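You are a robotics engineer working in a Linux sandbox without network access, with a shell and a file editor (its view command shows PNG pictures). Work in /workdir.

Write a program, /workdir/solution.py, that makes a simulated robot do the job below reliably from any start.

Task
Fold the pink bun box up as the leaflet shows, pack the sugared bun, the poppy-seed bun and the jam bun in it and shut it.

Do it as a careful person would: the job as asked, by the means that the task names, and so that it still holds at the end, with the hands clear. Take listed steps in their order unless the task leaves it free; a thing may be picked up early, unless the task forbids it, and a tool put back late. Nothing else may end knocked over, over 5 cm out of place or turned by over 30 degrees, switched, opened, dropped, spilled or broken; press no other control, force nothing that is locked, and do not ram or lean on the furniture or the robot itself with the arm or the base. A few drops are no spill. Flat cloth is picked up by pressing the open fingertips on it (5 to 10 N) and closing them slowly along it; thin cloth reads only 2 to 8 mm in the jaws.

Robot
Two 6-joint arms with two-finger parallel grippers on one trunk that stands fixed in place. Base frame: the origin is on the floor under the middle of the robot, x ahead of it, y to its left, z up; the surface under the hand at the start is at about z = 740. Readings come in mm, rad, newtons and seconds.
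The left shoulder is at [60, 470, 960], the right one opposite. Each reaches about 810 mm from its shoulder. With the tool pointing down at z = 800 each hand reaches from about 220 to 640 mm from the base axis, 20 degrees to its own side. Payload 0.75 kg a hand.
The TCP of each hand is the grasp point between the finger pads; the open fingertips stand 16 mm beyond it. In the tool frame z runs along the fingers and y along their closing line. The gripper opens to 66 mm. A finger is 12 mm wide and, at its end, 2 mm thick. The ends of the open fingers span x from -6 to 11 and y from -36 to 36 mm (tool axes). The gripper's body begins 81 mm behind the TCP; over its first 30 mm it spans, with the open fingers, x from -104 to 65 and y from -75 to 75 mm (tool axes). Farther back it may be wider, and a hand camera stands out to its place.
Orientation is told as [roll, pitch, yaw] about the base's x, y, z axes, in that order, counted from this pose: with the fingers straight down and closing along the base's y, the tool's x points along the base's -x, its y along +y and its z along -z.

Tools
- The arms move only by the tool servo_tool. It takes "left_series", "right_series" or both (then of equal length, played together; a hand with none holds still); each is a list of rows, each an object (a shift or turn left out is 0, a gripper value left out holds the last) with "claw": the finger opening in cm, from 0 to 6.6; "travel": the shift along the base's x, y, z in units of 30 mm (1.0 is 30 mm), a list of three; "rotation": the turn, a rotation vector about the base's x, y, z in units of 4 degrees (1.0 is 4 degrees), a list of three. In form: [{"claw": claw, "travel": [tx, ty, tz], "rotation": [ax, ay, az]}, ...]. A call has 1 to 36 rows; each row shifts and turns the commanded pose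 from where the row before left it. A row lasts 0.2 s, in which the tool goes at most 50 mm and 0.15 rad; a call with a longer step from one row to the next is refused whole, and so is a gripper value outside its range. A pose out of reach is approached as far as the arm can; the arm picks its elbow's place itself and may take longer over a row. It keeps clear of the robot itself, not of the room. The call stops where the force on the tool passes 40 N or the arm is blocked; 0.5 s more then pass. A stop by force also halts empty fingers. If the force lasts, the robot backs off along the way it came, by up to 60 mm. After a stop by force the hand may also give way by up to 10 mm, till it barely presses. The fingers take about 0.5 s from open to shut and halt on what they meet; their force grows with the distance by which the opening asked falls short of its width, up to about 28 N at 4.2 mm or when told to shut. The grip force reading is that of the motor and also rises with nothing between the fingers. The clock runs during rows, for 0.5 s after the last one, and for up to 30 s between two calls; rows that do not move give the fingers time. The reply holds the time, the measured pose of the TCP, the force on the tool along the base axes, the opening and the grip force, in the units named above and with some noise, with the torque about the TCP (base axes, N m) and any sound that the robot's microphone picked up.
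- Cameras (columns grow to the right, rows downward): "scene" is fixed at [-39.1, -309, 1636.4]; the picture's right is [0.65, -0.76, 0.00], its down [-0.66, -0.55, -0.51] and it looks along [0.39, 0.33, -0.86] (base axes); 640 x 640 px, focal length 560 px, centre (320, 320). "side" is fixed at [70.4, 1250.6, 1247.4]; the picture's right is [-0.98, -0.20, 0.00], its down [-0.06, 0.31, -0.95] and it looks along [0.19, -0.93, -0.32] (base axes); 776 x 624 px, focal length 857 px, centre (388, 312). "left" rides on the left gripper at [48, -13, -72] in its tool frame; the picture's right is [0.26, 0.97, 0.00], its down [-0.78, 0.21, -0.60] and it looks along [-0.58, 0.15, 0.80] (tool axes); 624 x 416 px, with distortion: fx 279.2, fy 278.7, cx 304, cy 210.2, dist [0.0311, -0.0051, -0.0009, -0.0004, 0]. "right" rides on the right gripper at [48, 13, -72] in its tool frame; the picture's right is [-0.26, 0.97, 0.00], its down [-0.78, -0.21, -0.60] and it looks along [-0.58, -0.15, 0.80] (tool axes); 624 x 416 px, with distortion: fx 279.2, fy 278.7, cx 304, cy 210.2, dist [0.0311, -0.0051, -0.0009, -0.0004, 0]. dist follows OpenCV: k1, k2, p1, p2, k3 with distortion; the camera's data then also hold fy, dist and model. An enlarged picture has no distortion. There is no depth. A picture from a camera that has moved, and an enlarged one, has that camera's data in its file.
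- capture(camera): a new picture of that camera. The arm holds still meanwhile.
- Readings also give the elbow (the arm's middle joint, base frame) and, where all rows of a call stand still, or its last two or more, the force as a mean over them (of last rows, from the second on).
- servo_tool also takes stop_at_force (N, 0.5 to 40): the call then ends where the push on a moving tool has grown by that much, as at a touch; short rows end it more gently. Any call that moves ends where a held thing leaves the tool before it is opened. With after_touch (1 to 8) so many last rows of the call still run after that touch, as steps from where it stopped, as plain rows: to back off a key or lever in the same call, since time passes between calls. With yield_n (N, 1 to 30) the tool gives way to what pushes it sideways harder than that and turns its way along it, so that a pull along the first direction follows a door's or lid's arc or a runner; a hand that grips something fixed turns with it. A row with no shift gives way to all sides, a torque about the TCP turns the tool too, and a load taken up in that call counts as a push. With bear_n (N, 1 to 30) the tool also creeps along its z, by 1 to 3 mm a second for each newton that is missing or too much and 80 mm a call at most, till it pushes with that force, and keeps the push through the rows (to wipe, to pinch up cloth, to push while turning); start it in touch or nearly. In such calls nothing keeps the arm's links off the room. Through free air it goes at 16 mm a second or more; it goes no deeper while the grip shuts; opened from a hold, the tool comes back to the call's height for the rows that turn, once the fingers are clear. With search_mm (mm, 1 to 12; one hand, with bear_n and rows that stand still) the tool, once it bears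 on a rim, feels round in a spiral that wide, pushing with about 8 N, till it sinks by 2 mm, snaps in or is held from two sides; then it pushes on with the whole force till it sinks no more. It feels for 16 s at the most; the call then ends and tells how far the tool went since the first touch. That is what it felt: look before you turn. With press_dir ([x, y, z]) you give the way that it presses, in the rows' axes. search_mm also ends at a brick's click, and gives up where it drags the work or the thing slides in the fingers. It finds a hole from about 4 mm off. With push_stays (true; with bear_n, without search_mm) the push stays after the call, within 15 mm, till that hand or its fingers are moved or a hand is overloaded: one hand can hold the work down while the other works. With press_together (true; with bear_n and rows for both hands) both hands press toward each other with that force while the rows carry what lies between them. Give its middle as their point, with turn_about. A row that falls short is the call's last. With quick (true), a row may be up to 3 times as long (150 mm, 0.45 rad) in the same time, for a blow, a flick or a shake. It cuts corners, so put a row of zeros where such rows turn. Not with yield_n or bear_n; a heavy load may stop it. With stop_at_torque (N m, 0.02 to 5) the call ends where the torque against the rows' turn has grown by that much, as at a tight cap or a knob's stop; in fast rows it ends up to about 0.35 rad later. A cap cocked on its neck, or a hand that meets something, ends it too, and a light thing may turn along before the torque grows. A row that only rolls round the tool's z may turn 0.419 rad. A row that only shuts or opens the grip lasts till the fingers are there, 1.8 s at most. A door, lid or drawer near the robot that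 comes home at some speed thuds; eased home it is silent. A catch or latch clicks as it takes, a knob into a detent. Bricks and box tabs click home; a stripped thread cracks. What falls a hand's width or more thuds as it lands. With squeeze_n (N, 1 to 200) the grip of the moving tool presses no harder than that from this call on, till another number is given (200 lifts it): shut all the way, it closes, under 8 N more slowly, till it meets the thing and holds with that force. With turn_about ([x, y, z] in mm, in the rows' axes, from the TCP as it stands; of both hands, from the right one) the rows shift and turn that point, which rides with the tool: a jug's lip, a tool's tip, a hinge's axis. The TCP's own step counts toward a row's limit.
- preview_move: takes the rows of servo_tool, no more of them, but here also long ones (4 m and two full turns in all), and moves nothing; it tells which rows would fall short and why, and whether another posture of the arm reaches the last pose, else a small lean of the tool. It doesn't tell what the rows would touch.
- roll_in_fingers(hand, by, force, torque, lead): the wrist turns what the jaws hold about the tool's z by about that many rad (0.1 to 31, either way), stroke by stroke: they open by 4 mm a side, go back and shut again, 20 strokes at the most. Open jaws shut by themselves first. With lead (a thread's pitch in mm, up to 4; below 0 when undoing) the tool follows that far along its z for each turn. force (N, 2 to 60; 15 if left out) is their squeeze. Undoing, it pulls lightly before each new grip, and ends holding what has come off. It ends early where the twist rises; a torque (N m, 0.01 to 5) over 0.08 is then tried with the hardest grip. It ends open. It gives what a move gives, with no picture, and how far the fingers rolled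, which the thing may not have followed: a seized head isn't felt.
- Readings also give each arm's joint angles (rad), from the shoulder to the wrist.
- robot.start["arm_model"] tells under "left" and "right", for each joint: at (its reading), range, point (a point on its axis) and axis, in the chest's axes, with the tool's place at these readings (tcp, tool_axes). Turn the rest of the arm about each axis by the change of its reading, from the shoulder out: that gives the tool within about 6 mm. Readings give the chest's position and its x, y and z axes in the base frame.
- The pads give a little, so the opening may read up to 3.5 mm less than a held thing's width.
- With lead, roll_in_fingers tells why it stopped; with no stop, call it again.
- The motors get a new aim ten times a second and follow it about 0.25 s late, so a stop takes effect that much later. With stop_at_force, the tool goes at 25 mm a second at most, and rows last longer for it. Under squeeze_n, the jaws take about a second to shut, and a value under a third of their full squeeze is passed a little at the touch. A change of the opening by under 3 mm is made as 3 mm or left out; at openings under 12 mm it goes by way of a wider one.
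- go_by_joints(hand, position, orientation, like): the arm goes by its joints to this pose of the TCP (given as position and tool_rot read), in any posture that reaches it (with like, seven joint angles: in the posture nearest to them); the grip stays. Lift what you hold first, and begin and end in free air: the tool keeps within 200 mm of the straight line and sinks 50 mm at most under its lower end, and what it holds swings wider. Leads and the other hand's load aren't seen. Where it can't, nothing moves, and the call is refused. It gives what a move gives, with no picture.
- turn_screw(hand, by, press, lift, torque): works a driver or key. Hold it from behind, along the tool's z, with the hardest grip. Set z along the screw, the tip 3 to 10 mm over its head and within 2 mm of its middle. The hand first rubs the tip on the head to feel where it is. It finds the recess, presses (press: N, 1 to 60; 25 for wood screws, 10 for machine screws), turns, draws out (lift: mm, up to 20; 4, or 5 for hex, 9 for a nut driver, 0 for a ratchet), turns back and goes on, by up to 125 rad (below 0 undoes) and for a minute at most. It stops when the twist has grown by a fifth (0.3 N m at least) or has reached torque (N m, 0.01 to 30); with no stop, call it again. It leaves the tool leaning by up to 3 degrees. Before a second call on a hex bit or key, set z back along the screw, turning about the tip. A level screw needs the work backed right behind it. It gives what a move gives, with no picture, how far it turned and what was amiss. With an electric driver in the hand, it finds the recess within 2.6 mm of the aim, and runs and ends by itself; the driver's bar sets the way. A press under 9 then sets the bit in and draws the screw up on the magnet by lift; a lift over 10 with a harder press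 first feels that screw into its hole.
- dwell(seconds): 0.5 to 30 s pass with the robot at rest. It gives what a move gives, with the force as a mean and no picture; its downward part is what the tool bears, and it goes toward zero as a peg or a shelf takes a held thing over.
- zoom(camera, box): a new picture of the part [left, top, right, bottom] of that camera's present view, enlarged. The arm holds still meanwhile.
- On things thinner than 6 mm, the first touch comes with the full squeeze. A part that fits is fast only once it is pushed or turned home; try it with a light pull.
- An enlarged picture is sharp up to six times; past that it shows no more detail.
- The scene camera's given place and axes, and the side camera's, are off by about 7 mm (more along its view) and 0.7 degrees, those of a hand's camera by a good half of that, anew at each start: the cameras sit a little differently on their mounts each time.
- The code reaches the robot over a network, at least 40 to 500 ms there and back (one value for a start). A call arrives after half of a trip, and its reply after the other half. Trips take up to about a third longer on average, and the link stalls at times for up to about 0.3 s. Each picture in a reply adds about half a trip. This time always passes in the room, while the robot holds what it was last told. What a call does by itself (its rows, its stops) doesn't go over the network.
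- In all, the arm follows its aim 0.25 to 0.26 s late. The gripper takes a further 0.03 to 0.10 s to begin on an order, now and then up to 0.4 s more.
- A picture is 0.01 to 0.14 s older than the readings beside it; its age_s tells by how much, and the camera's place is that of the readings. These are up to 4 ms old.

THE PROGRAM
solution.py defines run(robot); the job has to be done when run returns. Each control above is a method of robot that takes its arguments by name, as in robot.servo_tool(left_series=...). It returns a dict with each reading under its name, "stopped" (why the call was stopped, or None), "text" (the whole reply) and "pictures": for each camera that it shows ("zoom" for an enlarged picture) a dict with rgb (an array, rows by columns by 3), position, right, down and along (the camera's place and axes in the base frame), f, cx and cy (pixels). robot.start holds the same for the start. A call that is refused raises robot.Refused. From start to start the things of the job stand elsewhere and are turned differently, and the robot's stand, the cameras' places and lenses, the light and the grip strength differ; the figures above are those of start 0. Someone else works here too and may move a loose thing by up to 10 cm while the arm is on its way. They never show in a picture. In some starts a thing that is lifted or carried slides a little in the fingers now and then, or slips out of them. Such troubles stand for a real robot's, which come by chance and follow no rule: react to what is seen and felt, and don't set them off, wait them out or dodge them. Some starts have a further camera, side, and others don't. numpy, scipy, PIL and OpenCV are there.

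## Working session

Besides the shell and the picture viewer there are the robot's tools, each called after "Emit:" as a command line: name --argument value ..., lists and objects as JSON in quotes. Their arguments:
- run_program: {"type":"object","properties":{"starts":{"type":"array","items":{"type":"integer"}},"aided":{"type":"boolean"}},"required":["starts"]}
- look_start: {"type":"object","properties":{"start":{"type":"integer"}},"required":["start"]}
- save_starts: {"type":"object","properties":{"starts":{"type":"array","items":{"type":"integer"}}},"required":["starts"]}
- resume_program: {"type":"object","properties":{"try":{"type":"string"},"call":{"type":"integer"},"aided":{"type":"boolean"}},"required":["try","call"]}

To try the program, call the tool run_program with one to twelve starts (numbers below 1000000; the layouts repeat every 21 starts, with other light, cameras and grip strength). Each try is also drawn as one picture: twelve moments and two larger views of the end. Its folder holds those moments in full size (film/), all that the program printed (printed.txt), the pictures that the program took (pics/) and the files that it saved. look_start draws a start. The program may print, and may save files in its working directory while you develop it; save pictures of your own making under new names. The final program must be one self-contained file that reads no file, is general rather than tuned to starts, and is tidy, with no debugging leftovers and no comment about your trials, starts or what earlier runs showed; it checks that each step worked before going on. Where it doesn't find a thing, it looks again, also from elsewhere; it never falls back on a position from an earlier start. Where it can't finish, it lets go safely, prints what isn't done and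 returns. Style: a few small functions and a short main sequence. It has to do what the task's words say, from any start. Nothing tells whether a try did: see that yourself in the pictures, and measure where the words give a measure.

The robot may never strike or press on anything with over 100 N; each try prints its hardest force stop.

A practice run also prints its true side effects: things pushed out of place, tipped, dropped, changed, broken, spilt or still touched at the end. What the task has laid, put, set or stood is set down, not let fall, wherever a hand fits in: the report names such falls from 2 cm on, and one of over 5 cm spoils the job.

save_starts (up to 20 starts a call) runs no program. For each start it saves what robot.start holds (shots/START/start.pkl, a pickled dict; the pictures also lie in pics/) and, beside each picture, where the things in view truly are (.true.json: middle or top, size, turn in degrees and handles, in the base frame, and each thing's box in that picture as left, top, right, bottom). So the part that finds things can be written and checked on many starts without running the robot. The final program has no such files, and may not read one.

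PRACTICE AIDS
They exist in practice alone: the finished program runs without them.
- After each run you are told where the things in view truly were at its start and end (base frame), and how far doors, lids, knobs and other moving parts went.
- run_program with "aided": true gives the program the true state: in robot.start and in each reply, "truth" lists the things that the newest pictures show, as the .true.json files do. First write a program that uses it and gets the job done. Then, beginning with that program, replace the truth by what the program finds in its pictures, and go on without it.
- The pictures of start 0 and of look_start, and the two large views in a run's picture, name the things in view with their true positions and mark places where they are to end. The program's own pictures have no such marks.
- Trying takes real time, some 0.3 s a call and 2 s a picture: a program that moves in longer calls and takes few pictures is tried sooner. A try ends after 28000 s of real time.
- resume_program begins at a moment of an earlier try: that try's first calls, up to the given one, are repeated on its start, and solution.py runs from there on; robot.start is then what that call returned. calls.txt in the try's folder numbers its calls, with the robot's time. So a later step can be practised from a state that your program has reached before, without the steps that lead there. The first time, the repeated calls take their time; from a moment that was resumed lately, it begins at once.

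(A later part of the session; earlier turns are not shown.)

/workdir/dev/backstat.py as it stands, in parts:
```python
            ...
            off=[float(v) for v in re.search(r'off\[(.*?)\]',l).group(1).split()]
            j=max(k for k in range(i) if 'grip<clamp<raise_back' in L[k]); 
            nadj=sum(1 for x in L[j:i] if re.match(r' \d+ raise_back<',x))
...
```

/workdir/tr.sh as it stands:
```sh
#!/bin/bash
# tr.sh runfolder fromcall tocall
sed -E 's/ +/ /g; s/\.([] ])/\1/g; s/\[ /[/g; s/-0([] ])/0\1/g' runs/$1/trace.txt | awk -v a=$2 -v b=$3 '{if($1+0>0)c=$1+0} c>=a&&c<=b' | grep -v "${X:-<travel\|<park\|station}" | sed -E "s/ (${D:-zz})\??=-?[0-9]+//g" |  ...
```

```bash
cd /workdir; cat dev/core.py
```

```text
import gc
from functools import partial
from itertools import product

import cv2
import numpy as np
from scipy.ndimage import map_coordinates
from scipy.optimize import differential_evolution
from scipy.spatial.transform import Rotation

# Lengths are in mm, forces in N; angles are in degrees except for joints and rotation vectors.

TABLE, OVERHEAD = 740.0, 1020.0
UP = np.array([0.0, 0.0, 1.0])
DOWNWARD = np.diag([-1.0, 1.0, -1.0])


class Trouble(Exception):
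    """A step cannot be done or did not work."""


def vec(*values):
    return np.array(values, float)


def unit(v):
    return v / (np.linalg.norm(v, axis=-1, keepdims=True) + 1e-12)


def rotation(v):
    return cv2.Rodrigues(np.asarray(v, float))[0]


def rotvec(R):
    return Rotation.from_matrix(R).as_rotvec()


def about(axis, degrees):
    return rotation(axis * np.radians(degrees))


def sind(degrees):
    return np.sin(np.radians(degrees))


def cosd(degrees):
    return np.cos(np.radians(degrees))


def between(a, b, degrees):
    """The direction that lies so many degrees from a toward b, the two being square to each other."""
    return a * cosd(degrees) + b * sind(degrees)


def aim(fingers, bulk):
    """The tool's axes for fingers that point one way, with the hand's bulky side toward another."""
    z = unit(fingers)
    x = unit(z * (bulk @ z) - bulk)
    return np.array([x, np.cross(z, x), z]).T


# ---------------------------------------------------------------- arms

LINKS = np.array([[0, 0, 0], [59.55, 0, 299.7], [0, 0, 200], [0, 0, 100], [0, 0, 104.7], [0, 0, 95]])
JOINT_LOW = vec(-3.0, -1.78, 0.1, -3.0, -1.8, -3.0)
JOINT_HIGH = vec(3.0, 1.2, 3.05, 3.0, 2.15, 3.0)
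RELAXED = vec(0, 0, 1.5, 0, 1.5, 0)
STIFFNESS = vec(65, 280, 250, 50, 75, 25)
TIP_X, TIP_Z = 3.8, 15.0
CLAW_STEP = 3.3
# The hand as blocks (low and high corner) in the tool's axes, from the point between the fingertips.
HAND = np.array([[[-11, -41, -14], [8, 41, 0]], [[-23, -52, -40], [14, 52, -14]], [[-34, -60, -86], [24, 60, -40]],
                 [[-32, -78, -115], [22, 78, -86]], [[22, -26, -107], [57, 26, -82]], [[-130, -26, -152], [-80, 26, -112]],
                 [[-60, -32, -240], [20, 32, -115]]], float)
HAND_CORNERS = np.array([corner for block in HAND for corner in product(*block.T)])
STAND_FRONT, STAND_TOP = 156, 884


class Pose:
    """Where the point between the fingertips is to be, with the opening and the push to exert."""

    def __init__(self, tip, R, claw=None, push=(0, 0, 0)):
        self.tip, self.R, self.claw, self.push = np.array(tip, float), R, claw, np.array(push, float)

    def moved(self, shift=(0, 0, 0), claw=None, push=(0, 0, 0)):
        return Pose(self.tip + shift, self.R, self.claw if claw is None else claw, push)

    def drawn_back(self, distance):
        return self.moved(-self.R[:, 2] * distance)

    def toward(self, other, part):
        R = rotation(rotvec(other.R @ self.R.T) * part) @ self.R
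        claw = None if None in (self.claw, other.claw) else self.claw + (other.claw - self.claw) * part
        return Pose(self.tip + (other.tip - self.tip) * part, R, claw, self.push + (other.push - self.push) * part)

    def angle_to(self, other):
        return np.degrees(np.linalg.norm(rotvec(other.R @ self.R.T)))

    def clearance(self, points):
        local = (points - self.tip) @ self.R
        return min(np.linalg.norm(local - np.clip(local, *block), axis=1).min() for block in HAND)

    def meets_stand(self, room=0):
        x, _, z = (self.tip + HAND_CORNERS @ self.R.T).T
        return ((x < STAND_FRONT + room) & (z < STAND_TOP + room)).any()


class Arm:
    """Kinematics of one arm, the errors of its readings, and the give of its joints."""

    def __init__(self, name, reply):
        self.name, self.side = name, 1 if name == 'left' else -1
        self.shoulder = vec(60, 470 * self.side, 960.2)
        self.axes = np.array([[0, 0, -1], [0, 1, 0], [0, 1, 0], [0, 0, -1], [0, 1, 0], [0, 0, -1]], float)
        self.axes[:, 2] *= self.side
        self.error = np.zeros((3, 6))
        self.bias = np.zeros(6)
        self.read(reply)
        self.aim = self.forward(self.q + self.sag(self.q))[:2]
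        self.goal = self.pose()

    def read(self, reply):
        R = Rotation.from_euler('xyz', reply[self.name + '_tool_rot']).as_matrix() @ DOWNWARD
        self.reading = np.array(reply[self.name + '_position']), R
        joints = np.delete(reply[self.name + '_joint angles'], 2)
        p, Q, J = self.forward(joints)[:3]
        miss = np.r_[(self.reading[0] - p) / 1000, rotvec(R @ Q.T) * 0.1]
        J = J * vec(1, 1, 1, 0.1, 0.1, 0.1)[:, None]
        self.q = joints + np.linalg.solve(J.T @ J + 0.01 * np.eye(6), J.T @ miss)
        self.width = reply[self.name + '_width']
        self.force = np.array(reply.get(self.name + '_mean force', reply[self.name + '_wrist_force']))

    def forward(self, q):
        p, R, points, axes = self.shoulder, np.eye(3), [], []
        for axis, angle, link in zip(self.axes, q, LINKS):
            points.append(p)
            axes.append(R @ axis)
            R = R @ rotation(axis * angle)
            p = p + R @ link
        points, axes = np.array(points), np.array(axes)
        return p, R, np.vstack([np.cross(axes, p - points).T / 1000, axes.T]), points

    def inverse(self, p, R, near):
        wrist = p - R[:, 2] * (LINKS[4, 2] + LINKS[5, 2]) - self.shoulder
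        far, upper, fore = np.linalg.norm(wrist), np.linalg.norm(LINKS[1]), LINKS[2, 2] + LINKS[3, 2]
        if not 100 < far < upper + fore - 1:
            raise Trouble(f'a pose is out of the {self.name} arm\'s reach')
        heading, slope = np.arctan2(wrist[1], wrist[0]), np.arctan2(np.hypot(*wrist[:2]), wrist[2])
        lift = slope - np.arccos((upper ** 2 + far ** 2 - fore ** 2) / (2 * upper * far))
        lift -= np.arctan2(LINKS[1, 0], LINKS[1, 2])
        dip = slope + np.arccos((fore ** 2 + far ** 2 - upper ** 2) / (2 * fore * far))
        M = (rotation([0, 0, heading]) @ rotation([0, dip, 0])).T @ R
        a, b, c = np.arctan2(M[1, 2], M[0, 2]), np.arccos(np.clip(M[2, 2], -1, 1)), np.arctan2(M[2, 1], -M[2, 0])
        options = np.array([[heading, lift, dip - lift, a, b, c], [heading, lift, dip - lift, a + np.pi, -b, c + np.pi]])
        options[:, [0, 3, 5]] *= -self.side
        options = near + (options - near + np.pi) % (2 * np.pi) - np.pi
        return options[np.argmin(np.abs(options - near).sum(1))]

    def weight(self, q):
        """Torque of the links' weight about each joint, in N m."""
        p, R, J, points = self.forward(q)
        centres = [(points[1] + points[2]) / 2, (points[2] + points[4]) / 2, points[4] * 0.45 + p * 0.55 - R[:, 0] * 12]
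        torque = np.zeros(6)
        for centre, newtons, last in zip(centres, (7.8, 7.8, 8.8), (2, 3, 6)):
            torque[:last] += (np.cross(centre - points, -UP) * J[3:].T).sum(1)[:last] * newtons / 1000
        return torque

    def sag(self, q):
        return self.bias - self.weight(q) * vec(0, 2.1, 3.0, 8, 10, 0) / 1000

    def friction(self, q):
        return (vec(3.5, 3.5, 3.5, 3, 2.5, 5) + np.abs(self.weight(q)) * vec(0, 1.25, 1.6, 0, 0, 0)) / 1000

    def correction(self, q, error=None):
        """Shift and turn from the tool's pose as read to its true one."""
        error = self.error if error is None else error
        p, _, J, _ = self.forward(q)
        twist = J @ error[0] + np.r_[error[1, 3:] + np.cross(error[1, :3], p - self.shoulder) / 1000, error[1, :3]]
        return twist[:3], rotation(twist[3:] / 1000)

    def pose(self):
        shift, turn = self.correction(self.q)
        R = turn @ self.reading[1]
        return Pose(self.reading[0] + shift + R @ vec(TIP_X, 0, TIP_Z), R, self.width)

    def lag(self):
        return np.linalg.norm(self.pose().tip - self.goal.tip)

    def joints_for(self, pose, near):
        tcp = pose.tip - pose.R @ vec(TIP_X, 0, TIP_Z)
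        q = near
        for _ in range(2):
            shift, turn = self.correction(q)
            q = self.inverse(tcp - shift, turn.T @ pose.R, near)
        if (q < JOINT_LOW).any() or (q > JOINT_HIGH).any():
            raise Trouble(f'a pose is beyond the {self.name} arm\'s joints')
        return q

    def posture(self, poses, spare=8):
        """Joints at the first pose from which the arm can follow all the poses with a little to spare, or None."""
        if any(pose.meets_stand() for pose in poses):
            return None
        poses = [pose.moved(unit(pose.tip - self.shoulder) * spare) for pose in poses]
        for flipped in (False, True):
            try:
                q = self.inverse(poses[0].tip, poses[0].R, RELAXED)
                if flipped:
                    q = (q * vec(1, 1, 1, 1, -1, 1) + vec(1, 1, 1, 2, 1, 2) * np.pi) % (2 * np.pi) - np.pi
                first = q = self.joints_for(poses[0], q)
                for before, pose in zip(poses, poses[1:]):
                    for part in np.linspace(0, 1, 3 + int(before.angle_to(pose) / 12))[1:]:
                        q = self.joints_for(before.toward(pose, part), q)
                return first
            except Trouble:
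                continue
        return None

    def reaches(self, poses):
        return self.posture(poses) is not None

    def rows(self, poses):
        """Servo rows through the poses, led ahead by what friction, weight and the push take away."""
        rows, q, lead = [], self.q, np.zeros(6)
        for pose in poses + [poses[-1], None]:
            if pose is None:
                pose, lead = poses[-1], lead * 0
            ahead = self.joints_for(pose, q)
            lead = np.where(np.abs(ahead - q) > 4e-4, np.sign(ahead - q), lead)
            q = ahead
            load = self.forward(q)[2][:3].T @ pose.push / STIFFNESS
            p, R = self.forward(q + lead * self.friction(q) + self.sag(q) + load)[:2]
            rows.append((p, R))
        claws = [poses[-1].claw] * 3
        for pose in poses[-2::-1]:
            near_start = abs(pose.claw - self.goal.claw) < CLAW_STEP
            claws.append(claws[-1] if abs(pose.claw - claws[-1]) < CLAW_STEP else self.goal.claw if near_start else pose.claw)
        self.goal, self.goal_q = poses[-1], q
        return [(*row, claw) for row, claw in zip(rows, claws[::-1])]


class Hands:
    """Moves both arms along paths of poses."""

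    def __init__(self, robot):
        self.robot = robot
        self.arms = {name: Arm(name, robot.start) for name in ('left', 'right')}
        self.clicked = False

    def take(self, reply):
        for arm in self.arms.values():
            arm.read(reply)
        self.clicked |= 'click' in reply['text'].lower()
        return reply

    def swing(self, arm, q):
        """Go by the joints, which also makes the commanded pose known."""
        p, R = arm.forward(q + arm.sag(q))[:2]
        angles = Rotation.from_matrix(R @ DOWNWARD).as_euler('xyz')
        self.take(self.robot.go_by_joints(hand=arm.name, position=p.tolist(), orientation=angles.tolist(),
                                          like=np.insert(q, 2, 0).tolist()))
        arm.aim, arm.goal = (p, R), arm.pose().moved(claw=arm.goal.claw)

    def place(self, name, pose, near=RELAXED):
        """Swing to a pose. A swing that is refused as too wide is made in halves, if it passes high over the table."""
        arm = self.arms[name]
        q = arm.joints_for(pose, near)
        halfway = (arm.q + q) / 2
        try:
            self.swing(arm, q)
        except self.robot.Refused:
            if arm.forward(halfway)[0][2] < OVERHEAD:
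                raise
            self.swing(arm, halfway)
            self.swing(arm, q)
        arm.goal = pose.moved(claw=arm.goal.claw)

    def sample(self, paths, step, turn):
        """Cut paths with equally many poses into steps that both hands take together."""
        last = {name: self.arms[name].goal for name in paths}
        steps = {name: [] for name in paths}
        for i in range(max(map(len, paths.values()))):
            ahead = {name: path[min(i, len(path) - 1)] for name, path in paths.items()}
            count = 1
            for name, pose in ahead.items():
                pose = ahead[name] = pose.moved(claw=last[name].claw if pose.claw is None else None, push=pose.push)
                count = max(count, np.linalg.norm(pose.tip - last[name].tip) / step, pose.angle_to(last[name]) / turn,
                            abs(pose.claw - last[name].claw) / 22, np.linalg.norm(pose.push - last[name].push) / 5)
            count = int(np.ceil(count - 1e-6))
            for name, pose in ahead.items():
                steps[name] += [last[name].toward(pose, (k + 1) / count) for k in range(count)]
            last = ahead
        return steps

    def move(self, paths, step=25, turn=6, may_stop=False, **options):
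        """Follow the paths, given by hand as a pose or a list of poses."""
        paths = {name: path if isinstance(path, list) else [path] for name, path in paths.items()}
        aims = {name: self.arms[name].rows(poses) for name, poses in self.sample(paths, step, turn).items()}
        series = {name: [] for name in aims}
        for row in zip(*aims.values()):
            shifts = [(p - self.arms[name].aim[0], rotvec(R @ self.arms[name].aim[1].T))
                      for name, (p, R, _) in zip(aims, row)]
            parts = int(max(max(np.linalg.norm(d) / 49, np.linalg.norm(w) / 0.147) for d, w in shifts)) + 1
            for name, (p, R, claw), (d, w) in zip(aims, row, shifts):
                series[name] += [{'travel': (d / 30 / parts).tolist(), 'rotation': (np.degrees(w) / 4 / parts).tolist(),
                                  'claw': float(np.clip(claw / 10, 0, 6.6))}] * parts
                self.arms[name].aim = p, R
        for i in range(0, len(next(iter(series.values()))), 36):
            stopped = self.play({name: rows[i:i + 36] for name, rows in series.items()}, **options)
            if stopped and may_stop:
                return
            if stopped:
                raise Trouble(stopped)

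    def play(self, series, **options):
        """Send rows to the arms. Gives the reason if they were not played out."""
        reply = self.take(self.robot.servo_tool(**{name + '_series': rows for name, rows in series.items()}, **options))
        stopped = reply['stopped'] or ('an arm cannot go where it has to' if 'out of reach' in reply['text'] else None)
        for arm in self.arms.values() if stopped else ():
            arm.aim, arm.goal = arm.forward(arm.q + arm.sag(arm.q))[:2], arm.pose().moved(claw=arm.goal.claw)
        return stopped

    def grip(self, name, claw, squeeze=200):
        self.arms[name].goal.claw = claw
        self.play({name: [{'claw': claw / 10}]}, squeeze_n=squeeze)

    def wait(self, seconds):
        self.take(self.robot.dwell(seconds=seconds))

    def settle(self, paths, within=1.0, **options):
        """Move through free air, then creep up on the last poses until the readings agree."""
        self.move(paths, **options)
        for _ in range(4):
            off = {name: self.arms[name].goal for name in paths if self.arms[name].lag() > within}
            if not off:
                break
            for name in off:
                arm = self.arms[name]
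                arm.bias += np.clip(arm.goal_q - arm.q, -0.01, 0.01) * 0.35
            self.move(off)
```

```bash
cd /workdir; sed -i "s/j=max(k for k in range(i) if 'grip<clamp<raise_back' in L\[k\]); /j=max((k for k in range(i) if 'grip<clamp<raise_back' in L[k]),default=None)\n            if j is None: continue/" dev/backstat.py; python3 dev/backstat.py 85
```

```text
91
first [(81, 1), (82, 1), (83, 5), (84, 35), (85, 19), (86, 16), (87, 6), (88, 3), (89, 2), (90, 2), (91, 1)]
at rise [(88, 30), (89, 37), (90, 18), (91, 5), (92, 1)]
88 30 ro [86. 87. 89. 90.] lag [2.6 4.1 4.2] rt [73.  73.9 76.  99. ] nph [ 6.  6. 22.] tr 3
89 37 ro [85. 86. 89. 90.] lag [2.8 3.6 4.1] rt [ 65.  73.  76. 100.] nph [6. 6. 6.] tr 2
90 18 ro [86. 87. 89. 90.] lag [2.4 3.2 5. ] rt [ 72.   72.7  90.5 100. ] nph [ 6. 20. 20.] tr 3
91 5 ro [87.  87.4 89.  90. ] lag [2.  3.4 4.1] rt [73.  73.4 75.  96. ] nph [ 6.  14.4 20. ] tr 1
92 1 ro [80. 80. 80. 80.] lag [9.5 9.5 9.5] rt [10. 10. 10. 10.] nph [0. 0. 0.] tr 1
('098_start171', 84, 1, 89, 0, 86, [2.0, -2.0, -2.0], 73, 65, 65, 6, 1)
('098_start172', 85, 1, 88, 0, 90, [4.0, -1.0, 1.0], 76, 54, 73, 18, 1)
('098_start173', 87, 1, 88, 0, 90, [0.0, -1.0, -1.0], 82, 76, 79, 5, 1)
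('098_start176', 84, 2, 89, 0, 86, [3.0, -1.0, 1.0], 83, 72, 61, 6, 1)
('100_start172', 84, 1, 88, 0, 90, [1.0, 0.0, -1.0], 75, 69, 83, 22, 1)
('102_start183', 85, 2, 91, 0, 90, [2.0, -1.0, 0.0], 75, 71, 92, 5, 0)
('103_start199', 90, 0, 90, 0, 90, [-0.0, 0.0, -1.0], 97, 96, 84, 20, 1)
('103_start199', 90, 0, 90, 0, 90, [0.0, -1.0, -1.0], 96, 96, 84, 20, 1)
('103_start199', 88, 1, 91, 0, 90, [0.0, -1.0, -0.0], 96, 96, 84, 20, 1)
('103_start199', 91, 1, 90, 0, 90, [2.0, -1.0, -0.0], 97, 96, 84, 20, 1)
('109_start243', 84, 1, 91, 0, 87, [2.0, -3.0, -2.0], 73, 68, 92, 6, 0)
('110_start223', 88, 2, 91, 0, 89, [2.0, -0.0, -0.0], 74, 72, 87, 6, 0)
('110_start260', 85, 1, 91, 0, 88, [-0.0, -1.0, 1.0], 77, 71, 84, 6, 0)
('112_start253', 89, 2, 92, -3, 80, [7.0, -5.0, -4.0], 10, 0, 118, 0, 1)
adjusted:
[((81, 90), 1), ((82, 89), 1), ((83, 88), 2), ((83, 89), 3), ((84, 88), 13), ((84, 89), 13), ((84, 90), 8), ((84, 91), 1), ((85, 88), 7), ((85, 89), 8), ((85, 90), 2), ((85, 91), 2), ((86, 88), 5), ((86, 89), 8), ((86, 90), 3), ((87, 88), 2), ((87, 89), 3), ((87, 90), 1), ((88, 91), 2), ((89, 92), 1), ((91, 90), 1)]
not adjusted:
[((88, 88), 1), ((89, 89), 1), ((90, 90), 2)]
```

```bash
cd /workdir; cat dev/eye.py
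```

```text
# ---------------------------------------------------------------- the box

# The blank's own frame: u runs from the front wall to the lid, v to the left.
# Each panel: parent, a point of its crease, the way it extends from there, and its outline (for v >= 0).
MIDDLE_PANELS = {
    'base': (None, (0, 0), (1, 0), [(53.5, 0), (53.5, 105.7), (-53.5, 105.7), (-53.5, 0)]),
    'front': ('base', (-53.5, 0), (-1, 0), [(-53.5, 0), (-53.5, 103.5), (-114.7, 103.5), (-114.7, 10.6), (-111, 9.9),
                                            (-107.3, 7.5), (-104.9, 4), (-104.1, 0)]),
    'back': ('base', (53.5, 0), (1, 0), [(115.4, 0), (115.4, 103.5), (53.5, 103.5), (53.5, 0)]),
    'lid': ('back', (115.4, 0), (1, 0), [(220, 0), (220, 98), (115.4, 98), (115.4, 0)]),
    'tuck': ('lid', (220, 0), (1, 0), [(276, 0), (276, 73), (274.4, 80.5), (269.5, 87), (262.5, 91.3), (255, 93),
                                       (220, 93), (220, 0)]),
}
SIDE_PANELS = {
    'wing': ('lid', 98, [(215, 98), (195.5, 150.6), (162.3, 150.6), (149, 142.6), (137.5, 133.5), (128.2, 123.5),
                         (121.8, 113.5), (118.9, 106), (117, 98)]),
    'back ear': ('back', 103.5, [(113.4, 103.5), (112, 126.5), (97.5, 151.8), (61, 151.8), (55.3, 148.5), (55.3, 103.5)]),
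    'front ear': ('front', 103.5, [(-55.3, 103.5), (-55.3, 148.5), (-61, 151.8), (-97.5, 151.8), (-112, 126.5),
                                   (-113.4, 103.5)]),
    'outer': ('base', 105.7, [(53.8, 105.7), (53.8, 167.8), (-53.8, 167.8), (-53.8, 105.7)]),
    'top': ('outer', 167.8, [(51, 167.8), (51, 172.9), (-51, 172.9), (-51, 167.8)]),
    'inner': ('top', 172.9, [(50.8, 172.9), (48, 231), (38, 231), (36.5, 232.8), (20, 232.8), (18, 231), (-18, 231),
                             (-20, 232.8), (-36.5, 232.8), (-38, 231), (-48, 231), (-50.8, 172.9)]),
}
SIDES = {'left': 1, 'right': -1}
CARD = 1.8


def panel_table():
    panels = {name: (parent, vec(*at, 0), vec(*out, 0), np.array(half + [(u, -v) for u, v in half[-2:0:-1]], float))
              for name, (parent, at, out, half) in MIDDLE_PANELS.items()}
    for side, s in SIDES.items():
        for name, (parent, v, outline) in SIDE_PANELS.items():
            parent = parent if parent in MIDDLE_PANELS else f'{side} {parent}'
            panels[f'{side} {name}'] = parent, vec(0, v * s, 0), vec(0, s, 0), (np.array(outline) * [1, s])[::s]
    return panels


PANELS = panel_table()
NAMES = list(PANELS)
CREASES = NAMES[1:]


def outline_samples(spacing=4.0):
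    """Points along all panels' outlines: their panel, place and outward direction."""
    samples = []
    for index, (_, _, _, outline) in enumerate(PANELS.values()):
        for a, b in zip(outline, np.roll(outline, -1, 0)):
            count = max(1, int(np.linalg.norm(b - a) / spacing))
            out = unit(vec(b[1] - a[1], a[0] - b[0], 0))
            samples += [(index, np.r_[a + (b - a) * (k + 0.5) / count, 0], out) for k in range(count)]
    return [np.array(column) for column in zip(*samples)]


def panel_masks():
    masks = np.zeros((len(PANELS), 600, 600), np.uint8)
    for mask, (_, _, _, outline) in zip(masks, PANELS.values()):
        cv2.fillPoly(mask, [np.round((outline + 300) * 8).astype(np.int32)], 1, shift=3)
    return masks.astype(bool)


EDGE_PANEL, EDGE_POINT, EDGE_OUT = outline_samples()
EDGE_STARTS = np.flatnonzero(np.diff(EDGE_PANEL)) + 1
MASKS = panel_masks()
FACE_CELLS = np.argwhere(MASKS[:, ::12, ::12])
FACE_PANEL, FACE_POINT = FACE_CELLS[:, 0], (FACE_CELLS[:, ::-1] * 12.0 - 300) * [1, 1, 0]


class Box:
    """The box at a place (x, y, heading) with its creases folded by the given angles."""

    def __init__(self, place, angles):
        self.place, self.angles = np.array(place, float), dict(angles)
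        self.R, self.origin = about(UP, place[2]), vec(place[0], place[1], TABLE)
        self.u, self.v = self.R[:, 0], self.R[:, 1]
        frames = {'base': (self.R, self.origin + UP * CARD / 2)}
        for name in CREASES:
            parent, at, out, _ = PANELS[name]
            turn, (R, p) = rotation(vec(out[1], -out[0], 0) * np.radians(self.angles[name])), frames[parent]
            frames[name] = R @ turn, p + R @ (at - turn @ at)
        self.turns, self.shifts = (np.array(column) for column in zip(*frames.values()))

    def at(self, u, v, height=0.0):
        return self.origin + self.R @ vec(u, v, height)

    def on(self, panel, u, v, off=0.0):
        index = NAMES.index(panel)
        return self.shifts[index] + self.turns[index] @ vec(u, v, off)

    def folded(self, angles):
        return Box(self.place, {**self.angles, **angles})

    def points(self, panels, flat):
        return np.einsum('nij,nj->ni', self.turns[panels], flat) + self.shifts[panels]

    def surface(self):
        return np.vstack([self.points(EDGE_PANEL, EDGE_POINT), self.points(FACE_PANEL, FACE_POINT)])

    def hits(self, eye, rays):
        """The nearest panel that each ray meets, or -1."""
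        eyes, rays = np.einsum('kji,kj->ki', self.turns, eye - self.shifts), rays @ self.turns
        far = -eyes[:, None, 2] / np.where(np.abs(rays[..., 2]) > 1e-9, rays[..., 2], 1e-9)
        cell = np.clip(eyes[:, None, :2] + rays[..., :2] * far[..., None] + 300.5, 0, 599).astype(int)
        far = np.where(MASKS[np.arange(len(PANELS))[:, None], cell[..., 1], cell[..., 0]] & (far > 0), far, np.inf)
        return np.where(np.isfinite(far.min(0)), far.argmin(0), -1)


# ---------------------------------------------------------------- seeing

class Picture:
    """A picture with its lens, the camera's place as told, and maps of what is pink and what is the robot."""

    def __init__(self, data, camera, arm=None):
        self.camera, self.rgb = camera, data['rgb']
        self.f, self.centre = vec(data['f'], data.get('fy', data['f'])), vec(data['cx'], data['cy'])
        self.dist = np.array(data.get('dist', [0] * 5), float)
        U, _, V = np.linalg.svd(np.array([data['right'], data['down'], data['along']]).T)
        self.told = np.array(data['position'], float), U @ V
        self.q, self.reading = (arm.q, arm.reading) if arm else (None, None)
        self.colour = cv2.GaussianBlur(self.rgb.astype(np.float32), (0, 0), 0.7)
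        self.grey = self.colour.mean(2)
        self.pink, self.yellow = (-np.diff(self.colour) / (self.grey[..., None] + 15)).transpose(2, 0, 1)
        dark = ((self.grey < 58) & (self.pink < 0.2)).astype(np.uint8)
        self.dark = cv2.dilate(cv2.morphologyEx(dark, cv2.MORPH_OPEN, np.ones((4, 4))), np.ones((3, 3)))
        self.card = np.where(self.dark, 0, np.where((self.pink > 0.13) & (self.yellow < 0.35 * self.pink), 1.0, -1.0))
        self.coarse = cv2.resize(self.card, None, fx=0.5, fy=0.5, interpolation=cv2.INTER_AREA)

    def project(self, points, view):
        d = (points - view[0]) @ view[1]
        x, y = np.moveaxis(d[..., :2] / np.maximum(d[..., 2:], 10), -1, 0)
        k1, k2, p1, p2, _ = self.dist
        r = np.minimum(x * x + y * y, 3)
        gain = 1 + k1 * r + k2 * r * r
        return self.centre + self.f * np.stack([x * gain + 2 * p1 * x * y + p2 * (r + 2 * x * x),
                                                y * gain + p1 * (r + 2 * y * y) + 2 * p2 * x * y], -1)

    def rays(self, pixels, view):
        K = np.array([[self.f[0], 0, self.centre[0]], [0, self.f[1], self.centre[1]], [0, 0, 1]])
        flat = cv2.undistortPoints(np.asarray(pixels, float).reshape(-1, 1, 2), K, self.dist)[:, 0]
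        return unit(np.c_[flat, np.ones(len(flat))] @ view[1].T)

    def pink_area(self, edge_points, view, near):
        """The area within the panels' outlines that is pink, less that which is not, as if it lay near a point."""
        mask = np.zeros(self.coarse.shape, np.uint8)
        for outline in np.split((self.project(edge_points, view) * 4 - 2).astype(np.int32), EDGE_STARTS):
            cv2.fillPoly(mask, [outline], 1, shift=3)
        return cv2.mean(self.coarse, mask)[0] * cv2.countNonZero(mask) * (2 * np.linalg.norm(near - view[0]) / self.f[0]) ** 2

    def across(self, points, along, outward, view):
        """Where edge points show, and the outward normals of their edges in the picture."""
        pixels = self.project(points, view)
        normals = unit(self.project(points + along, view) - pixels)[:, ::-1] * [1, -1]
        return pixels, normals * np.sign(((self.project(points + outward, view) - pixels) * normals).sum(1))[:, None]

    def steps(self, image, pixels, normals, span):
        """How much the image falls at each half pixel along the normals, and where the robot is in the way."""
        offsets = np.arange(-span - 3, span + 3.01, 0.5)
        where = np.moveaxis((pixels[:, None] + normals[:, None] * offsets[:, None])[..., ::-1], -1, 0)
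        kernel = -np.exp(-(np.arange(-6, 7) / 3) ** 2 / 2) * np.arange(-6, 7)
        fall = cv2.filter2D(map_coordinates(image, where, order=1, mode='nearest'), -1, kernel[None] / kernel[:6].sum())
        hidden = cv2.dilate(map_coordinates(self.dark, where, order=0, cval=1), np.ones((1, 13)))
        return offsets[6:-6], fall[:, 6:-6], hidden[:, 6:-6] > 0


def strongest(offsets, strength):
    """The offset and height of each row's peak, the nearer ones preferred."""
    best = np.clip(np.argmax(strength * (1 - 0.5 * (offsets / offsets[-1]) ** 2), 1), 1, len(offsets) - 2)
    a, b, c = (strength[np.arange(len(best)), best + k] for k in (-1, 0, 1))
    return offsets[best] + 0.25 * np.clip((a - c) / np.minimum(a - 2 * b + c, -1e-6), -2, 2), b


def finger_edges(width):
    """Points on the edges of the two fingers in the tool's frame, with directions along and out of them."""
    edges = []
    for s in (1, -1):
        inner, outer = vec(-1.07, s * width / 2, 16), vec(8.7, s * (width / 2 + 2.3), 16)
        edges += [(inner + vec(k, 0, 0), vec(1, 0, 0), vec(0, -s, 1)) for k in np.linspace(1.5, 8.3, 5)]
        for start, along, out in ((inner, vec(-0.359, s * 0.098, -1), vec(-1, -s, 0)),
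                                  (outer, vec(0.201, s * 0.43, -1), vec(1, s * 0.3, 0))):
            edges += [(start + along * k, along, out) for k in np.linspace(2, 30, 10)]
    return [np.array(column) for column in zip(*edges)]


# One estimate holds the errors of both arms and the scene camera, the present picture's own error, and the box.
ERRORS = {'left': slice(0, 18), 'right': slice(18, 36), 'scene': slice(36, 42)}
SHAKE, PLACE, FOLDS = slice(42, 48), slice(48, 51), slice(51, 67)
WORK_AREA = 380, 150
BENEFIT_OF_DOUBT = 8
# How many pixels to either side an edge is looked for, round by round.
WIDE_SPANS = 24, 16, 10, 6, 3, 3
ARM_DOUBT = [25] * 6 + [8, 8, 8, 4, 4, 4] + [5, 5, 5, 4, 4, 4]


class Eyes:
    """Keeps the estimate up to date from the edges seen in pictures."""

    def __init__(self, hands):
        self.hands, self.robot = hands, hands.robot
        doubt = vec(*ARM_DOUBT, *ARM_DOUBT, 12, 12, 12, 8, 8, 12, *[1] * 6, 10, 10, 3, *[0.3] * 16)
        self.adopt(np.zeros(67), np.diag(doubt ** 2))
        self.x[PLACE] = *WORK_AREA, 0

    @property
    def box(self):
        return self.box_of(self.x)

    @staticmethod
    def box_of(x):
        return Box(x[PLACE], zip(CREASES, x[FOLDS]))

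    def forget(self, part, doubt, value=None):
        self.P[part, :] = self.P[:, part] = 0
        index = np.arange(len(self.x))[part]
        self.P[index, index] = np.square(doubt)
        if value is not None:
            self.x[part] = value

    def expect(self, crease, angle, doubt):
        self.forget(FOLDS.start + CREASES.index(crease), doubt, angle)

    def loosen(self, shift, turn):
        self.P[PLACE, PLACE] += np.diag(vec(shift, shift, turn) ** 2)

    def shoot(self, camera):
        return Picture(self.robot.capture(camera=camera)['pictures'][camera], camera, self.hands.arms.get(camera))

    def view(self, picture, x=None, mount_only=False):
        """The true place and axes of the picture's camera."""
        x = self.x if x is None else x
        error, (p, R) = x[ERRORS[picture.camera]].reshape(-1, 6), picture.told
        own = error[-1] + (0 if mount_only else x[SHAKE])
        p, R = p + R @ own[3:], R @ rotation(own[:3] / 1000)
        if picture.q is None or mount_only:
            return p, R
        shift, turn = self.hands.arms[picture.camera].correction(picture.q, error)
        return picture.reading[0] + shift + turn @ (p - picture.reading[0]), turn @ R

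    def fit(self, match, free, spans):
        """Bring the estimate into line with matched edges. Gives it, its covariance and the remaining misses."""
        x, free = self.x.copy(), np.concatenate([np.arange(len(self.x))[part] for part in free])
        for span in spans:
            misses = match(x, span)
            miss, J = misses(x), []
            for i in free:
                J.append((misses(x + 0.1 * (np.arange(len(x)) == i)) - miss) / 0.1)
            J, noise = np.array(J).T, 0.6 + span / 4
            target, step = J @ (x - self.x)[free] - miss, (x - self.x)[free]
            for _ in range(6):
                weight = 1 / (noise ** 2 + (target - J @ step) ** 2 * 2) / 2
                H = J.T @ (J * weight[:, None])
                gain = self.P[:, free] @ np.linalg.inv(np.eye(len(free)) + H @ self.P[np.ix_(free, free)])
                x = self.x + gain @ (J.T @ (weight * target))
                step = (x - self.x)[free]
        P = self.P - gain @ H @ self.P[free]
        return x, (P + P.T) / 2, target - J @ step

    def state(self):
        return self.x.copy(), self.P.copy()

    def adopt(self, x, P):
        self.x, self.P = x, P
        for name, arm in self.hands.arms.items():
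            arm.error = x[ERRORS[name]].reshape(3, 6)

    def find_fingers(self, picture, width):
        """The outline of the fingers tells how the camera sits on the hand."""
        p, R = picture.reading
        points, along, out = (column @ R.T for column in finger_edges(width))

        def match(x, span):
            pixels, normals = picture.across(points + p, along, out, self.view(picture, x, True))
            offsets, fall, _ = picture.steps(np.minimum(picture.grey, 150), pixels, normals, span)
            found, height = strongest(offsets, -fall)
            seen, targets = height > 8, pixels + normals * found[:, None]
            return lambda y: ((picture.project(points + p, self.view(picture, y, True)) - targets) * normals).sum(1)[seen]

        mount = ERRORS[picture.camera].stop
        x, P, miss = self.fit(match, [slice(mount - 6, mount)], (30, 20, 10, 5, 3, 3))
        if (np.abs(miss) < 1).sum() < 30:
            return False
        self.adopt(x, P)
        return True

    def outline(self, picture, x):
        """The box's edge points that stand against the background, on whichever face lies outermost."""
        box, view = self.box_of(x), self.view(picture, x)
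        turns = box.turns[EDGE_PANEL]
        points, out = box.points(EDGE_PANEL, EDGE_POINT), np.einsum('nij,nj->ni', turns, EDGE_OUT)
        pixels, normals = picture.across(points, np.cross(turns[..., 2], out), out, view)
        face = np.sign(((picture.project(points + turns[..., 2], view) - pixels) * normals).sum(1))
        keep = np.flatnonzero(((pixels > 0) & (pixels < picture.grey.shape[::-1])).all(1) & ((points - view[0]) @ view[1][:, 2] > 30))
        if len(keep):
            margin = (1.5 + 1.5 * picture.f[0] / np.linalg.norm(points - view[0], axis=1))[keep, None] * normals[keep]
            inside, beyond = (box.hits(view[0], picture.rays(pixels[keep] + k * margin, view)) for k in (-1, 1))
            keep = keep[(inside == EDGE_PANEL[keep]) & (beyond < 0)]
        flat = EDGE_POINT[keep] + face[keep, None] * UP * CARD / 2
        return EDGE_PANEL[keep], flat, picture.project(box.points(EDGE_PANEL[keep], flat), view), normals[keep]

    def track(self, picture, spans=WIDE_SPANS):
        """Fit the box's outline. Tells whether enough of it was found where it should be."""
        self.forget(SHAKE, vec(1.5, 1.5, 1.5, 0.4, 0.4, 0.4), 0)
        self.shown = self.stray = 0

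        def match(x, span):
            panels, flat, pixels, normals = self.outline(picture, x)
            if not len(panels):
                return lambda y: np.zeros(1)
            self.stray = (map_coordinates(picture.card, (pixels + normals * 5).T[::-1], order=0) > 0).sum()
            offsets, fall, hidden = picture.steps(picture.pink, pixels, normals, span)
            found, height = strongest(offsets, fall * ~hidden)
            free = ~hidden[:, len(offsets) // 2]
            seen, self.shown = free & (height > 0.08), free.sum()
            panels, flat, targets, normals = panels[seen], flat[seen], (pixels + normals * found[:, None])[seen], normals[seen]
            return lambda y: ((picture.project(self.box_of(y).points(panels, flat), self.view(picture, y)) - targets) * normals).sum(1)

        x, P, miss = self.fit(match, [ERRORS[picture.camera], SHAKE, PLACE, FOLDS], spans)
        self.good = (np.abs(miss) < 1.5).sum()
        if self.good < max(30, self.shown * (0.6 if self.stray > 0.08 * self.good else 0.4)):
            return False
        self.adopt(x, P)
        return True

    def search(self, pictures, reach, turn, creases=()):
        """Shift, turn and fold the box till it best covers what is pink in the pictures. Gives the area covered."""
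        box, views = self.box, [self.view(picture) for picture in pictures]
        start = np.r_[box.place, [np.clip(box.angles[crease], -8, 98) for crease in creases]]
        bounds = [(at - far, at + far) for at, far in zip(box.place, (reach, reach, turn))] + [(-10, 100)] * len(creases)

        def cost(values):
            tried = Box(values[:3], {**box.angles, **dict(zip(creases, values[3:]))})
            points = tried.points(EDGE_PANEL, EDGE_POINT)
            covered = sum(picture.pink_area(points, view, box.origin) for picture, view in zip(pictures, views))
            return np.abs(values - start).sum() * BENEFIT_OF_DOUBT - covered

        best = differential_evolution(cost, bounds, x0=start, popsize=10, maxiter=40, tol=0, atol=30, seed=0, polish=False)
        gc.collect()
        self.forget(PLACE, vec(6, 6, 3), best.x[:3])
        for crease, angle in zip(creases, best.x[3:]):
            self.expect(crease, angle, 6)
        return -best.fun

    def find_blank(self, pictures):
        """Search the whole work area from several headings, since a blank covers much of itself when it is turned."""
        found = []
        for heading in range(-60, 61, 30):
            self.x[PLACE] = *WORK_AREA, heading
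            found.append((self.search(pictures, 256, 20), tuple(self.x[PLACE])))
        self.x[PLACE] = max(found)[1]
        return any([self.track(picture) for picture in pictures])
```

```bash
cd /workdir; for r in 098_start171 098_start172 098_start173 098_start176 100_start172 103_start199; do echo == $r; X=zzz W=210 ./tr.sh $r 0 9999 | grep -A14 "TROUBLE.*\(lock_wall\|tuck_inner\|press_home\)" | grep "TROUBLE\|let_go" | sed -E 's/ tip.*\|/ |/' | cut -c1-200 | head -8; tail -1 runs/$r/printed.txt | cut -c1-150; done; python3 dev/backstat.py 40 | head -24
```

```text
== 098_start171
 TROUBLE 549 check<lock_wall<close_side the right outer does not stay folded | [379 208 741] 1 t0 front=89 back=85 lbe=87 lfe?=-12 rbe=89 rfe=90 ro=90 rt=90 ri=89
 552 let_go<park<withdraw l | [379 208 741] 1 t0 front=89 back?=85 lbe?=87 lfe=-12 rbe=89 rfe=90 ro=90 rt=90 ri=89
 557 let_go<park<withdraw r | [379 208 741] 1 t0 front=89 back=85 lbe?=87 lfe?=-12 rbe=89 rfe=90 ro=90 rt=90 ri=89
== 098_start172
 TROUBLE 646 lock_wall<close_side the right wall does not click home | [355 189 741] 8 t0 front=88 back=59 lbe=88 lfe?=-12 rbe=87 rfe=89 ro=86 rt=35 ri=82
 649 let_go<park<withdraw l | [355 189 741] 8 t0 front=88 back?=59 lbe=88 lfe=-12 rbe=87 rfe=89 ro=86 rt=35 ri=82
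 654 let_go<park<withdraw r | [355 189 741] 8 t0 front=88 back=59 lbe?=88 lfe?=-12 rbe=87 rfe=89 ro=86 rt=35 ri=82
== 098_start173
 TROUBLE 577 check<lock_wall<close_side the right outer does not stay folded | [377 192 741] -5 t0 front=89 back=85 lbe=90 lfe?=-13 rbe=90 rfe=90 ro=90 rt=92 ri=88
 580 let_go<park<withdraw l | [377 192 741] -5 t0 front=89 back?=85 lbe?=90 lfe=-13 rbe=90 rfe=90 ro=90 rt=92 ri=88
 585 let_go<park<withdraw r | [377 192 741] -5 t0 front=89 back=85 lbe?=90 lfe?=-13 rbe=90 rfe=90 ro=90 rt=92 ri=88
== 098_start176
 TROUBLE 655 check<lock_wall<close_side the right outer does not stay folded | [364 196 741] 0 t0 front=89 back=85 lbe=88 lfe?=-12 rbe=89 rfe=90 ro=90 rt=94 ri=85
 658 let_go<park<withdraw l | [364 196 741] 0 t0 front=89 back?=85 lbe=88 lfe?=-12 rbe=89 rfe=90 ro=90 rt=94 ri=85
 663 let_go<park<withdraw r | [364 196 741] 0 t0 front=89 back=85 lbe?=88 lfe?=-12 rbe=89 rfe=90 ro=90 rt=94 ri=85
== 100_start172
 TROUBLE 643 lock_wall<close_side the right wall does not click home | [359 189 741] 6 t0 front=88 back=73 lbe=89 lfe?=-12 rbe=89 rfe=89 ro=88 rt=43 ri=85
 646 let_go<park<withdraw l | [359 189 741] 6 t0 front?=88 back?=73 lbe=89 lfe=-12 rbe=89 rfe=89 ro=88 rt=43 ri=85
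 651 let_go<park<withdraw r | [359 189 741] 6 t0 front=88 back=73 lbe?=89 lfe?=-12 rbe=89 rfe=89 ro=88 rt=43 ri=85
== 103_start199
 TROUBLE 503 lock_wall<close_side the right wall does not click home | [363 184 741] 5 t0 front=88 back=88 lbe?=89 lfe?=-9 rbe=90 rfe=90 ro=90 rt=97 ri=83
 506 let_go<park<withdraw l | [363 184 741] 5 t0 front?=88 back?=88 lbe=89 lfe=-9 rbe=90 rfe=90 ro=90 rt=97 ri=83
 511 let_go<park<withdraw r | [363 184 741] 5 t0 front=88 back=88 lbe?=89 lfe?=-9 rbe=90 rfe=90 ro=90 rt=97 ri=83
 TROUBLE 623 lock_wall<close_side the right wall does not click home | [343 195 741] 5 t0 front=90 back=87 lbe=90 lfe?=-9 rbe=90 rfe=90 ro=90 rt=97 ri=83
 626 let_go<park<withdraw l | [343 195 741] 5 t0 front?=90 back?=87 lbe=90 lfe=-9 rbe=90 rfe=90 ro=90 rt=97 ri=83
 631 let_go<park<withdraw r | [343 195 741] 5 t0 front=90 back=87 lbe?=90 lfe?=-9 rbe=90 rfe=90 ro=90 rt=97 ri=83
 TROUBLE 735 lock_wall<close_side the right wall does not click home | [360 191 741] 6 t0 front=91 back=88 lbe=85 lfe?=-9 rbe=90 rfe=90 ro=90 rt=96 ri=84
 738 let_go<park<withdraw l | [360 191 741] 6 t0 front=91 back?=88 lbe?=85 lfe=-9 rbe=90 rfe=90 ro=90 rt=96 ri=84
91
first [(81, 1), (82, 1), (83, 5), (84, 35), (85, 19), (86, 16), (87, 6), (88, 3), (89, 2), (90, 2), (91, 1)]
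at rise [(88, 30), (89, 37), (90, 18), (91, 5), (92, 1)]
88 30 ro [86. 87. 89. 90.] lag [2.6 4.1 4.2] rt [73.  73.9 76.  99. ] nph [ 6.  6. 22.] tr 3
89 37 ro [85. 86. 89. 90.] lag [2.8 3.6 4.1] rt [ 65.  73.  76. 100.] nph [6. 6. 6.] tr 2
90 18 ro [86. 87. 89. 90.] lag [2.4 3.2 5. ] rt [ 72.   72.7  90.5 100. ] nph [ 6. 20. 20.] tr 3
91 5 ro [87.  87.4 89.  90. ] lag [2.  3.4 4.1] rt [73.  73.4 75.  96. ] nph [ 6.  14.4 20. ] tr 1
92 1 ro [80. 80. 80. 80.] lag [9.5 9.5 9.5] rt [10. 10. 10. 10.] nph [0. 0. 0.] tr 1
('098_start171', 84, 1, 89, 0, 86, [2.0, -2.0, -2.0], 73, 65, 65, 6, 1)
('098_start172', 85, 1, 88, 0, 90, [4.0, -1.0, 1.0], 76, 54, 73, 18, 1)
('098_start173', 87, 1, 88, 0, 90, [0.0, -1.0, -1.0], 82, 76, 79, 5, 1)
('098_start176', 84, 2, 89, 0, 86, [3.0, -1.0, 1.0], 83, 72, 61, 6, 1)
('100_start172', 84, 1, 88, 0, 90, [1.0, 0.0, -1.0], 75, 69, 83, 22, 1)
('102_start183', 85, 2, 91, 0, 90, [2.0, -1.0, 0.0], 75, 71, 92, 5, 0)
('103_start199', 90, 0, 90, 0, 90, [-0.0, 0.0, -1.0], 97, 96, 84, 20, 1)
('103_start199', 90, 0, 90, 0, 90, [0.0, -1.0, -1.0], 96, 96, 84, 20, 1)
('103_start199', 88, 1, 91, 0, 90, [0.0, -1.0, -0.0], 96, 96, 84, 20, 1)
('103_start199', 91, 1, 90, 0, 90, [2.0, -1.0, -0.0], 97, 96, 84, 20, 1)
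('109_start243', 84, 1, 91, 0, 87, [2.0, -3.0, -2.0], 73, 68, 92, 6, 0)
('110_start223', 88, 2, 91, 0, 89, [2.0, -0.0, -0.0], 74, 72, 87, 6, 0)
('110_start260', 85, 1, 91, 0, 88, [-0.0, -1.0, 1.0], 77, 71, 84, 6, 0)
('112_start253', 89, 2, 92, -3, 80, [7.0, -5.0, -4.0], 10, 0, 118, 0, 1)
adjusted:
[((81, 90), 1), ((82, 89), 1), ((83, 88), 2), ((83, 89), 3), ((84, 88), 13), ((84, 89), 13), ((84, 90), 8), ((84, 91), 1), ((85, 88), 7), ((85, 89), 8), ((85, 90), 2), ((85, 91), 2), ((86, 88), 5), ((86, 89), 8), ((86, 90), 3), ((87, 88), 2), ((87, 89), 3), ((87, 90), 1), ((88, 91), 2), ((89, 92), 1), ((91, 90), 1)]
```

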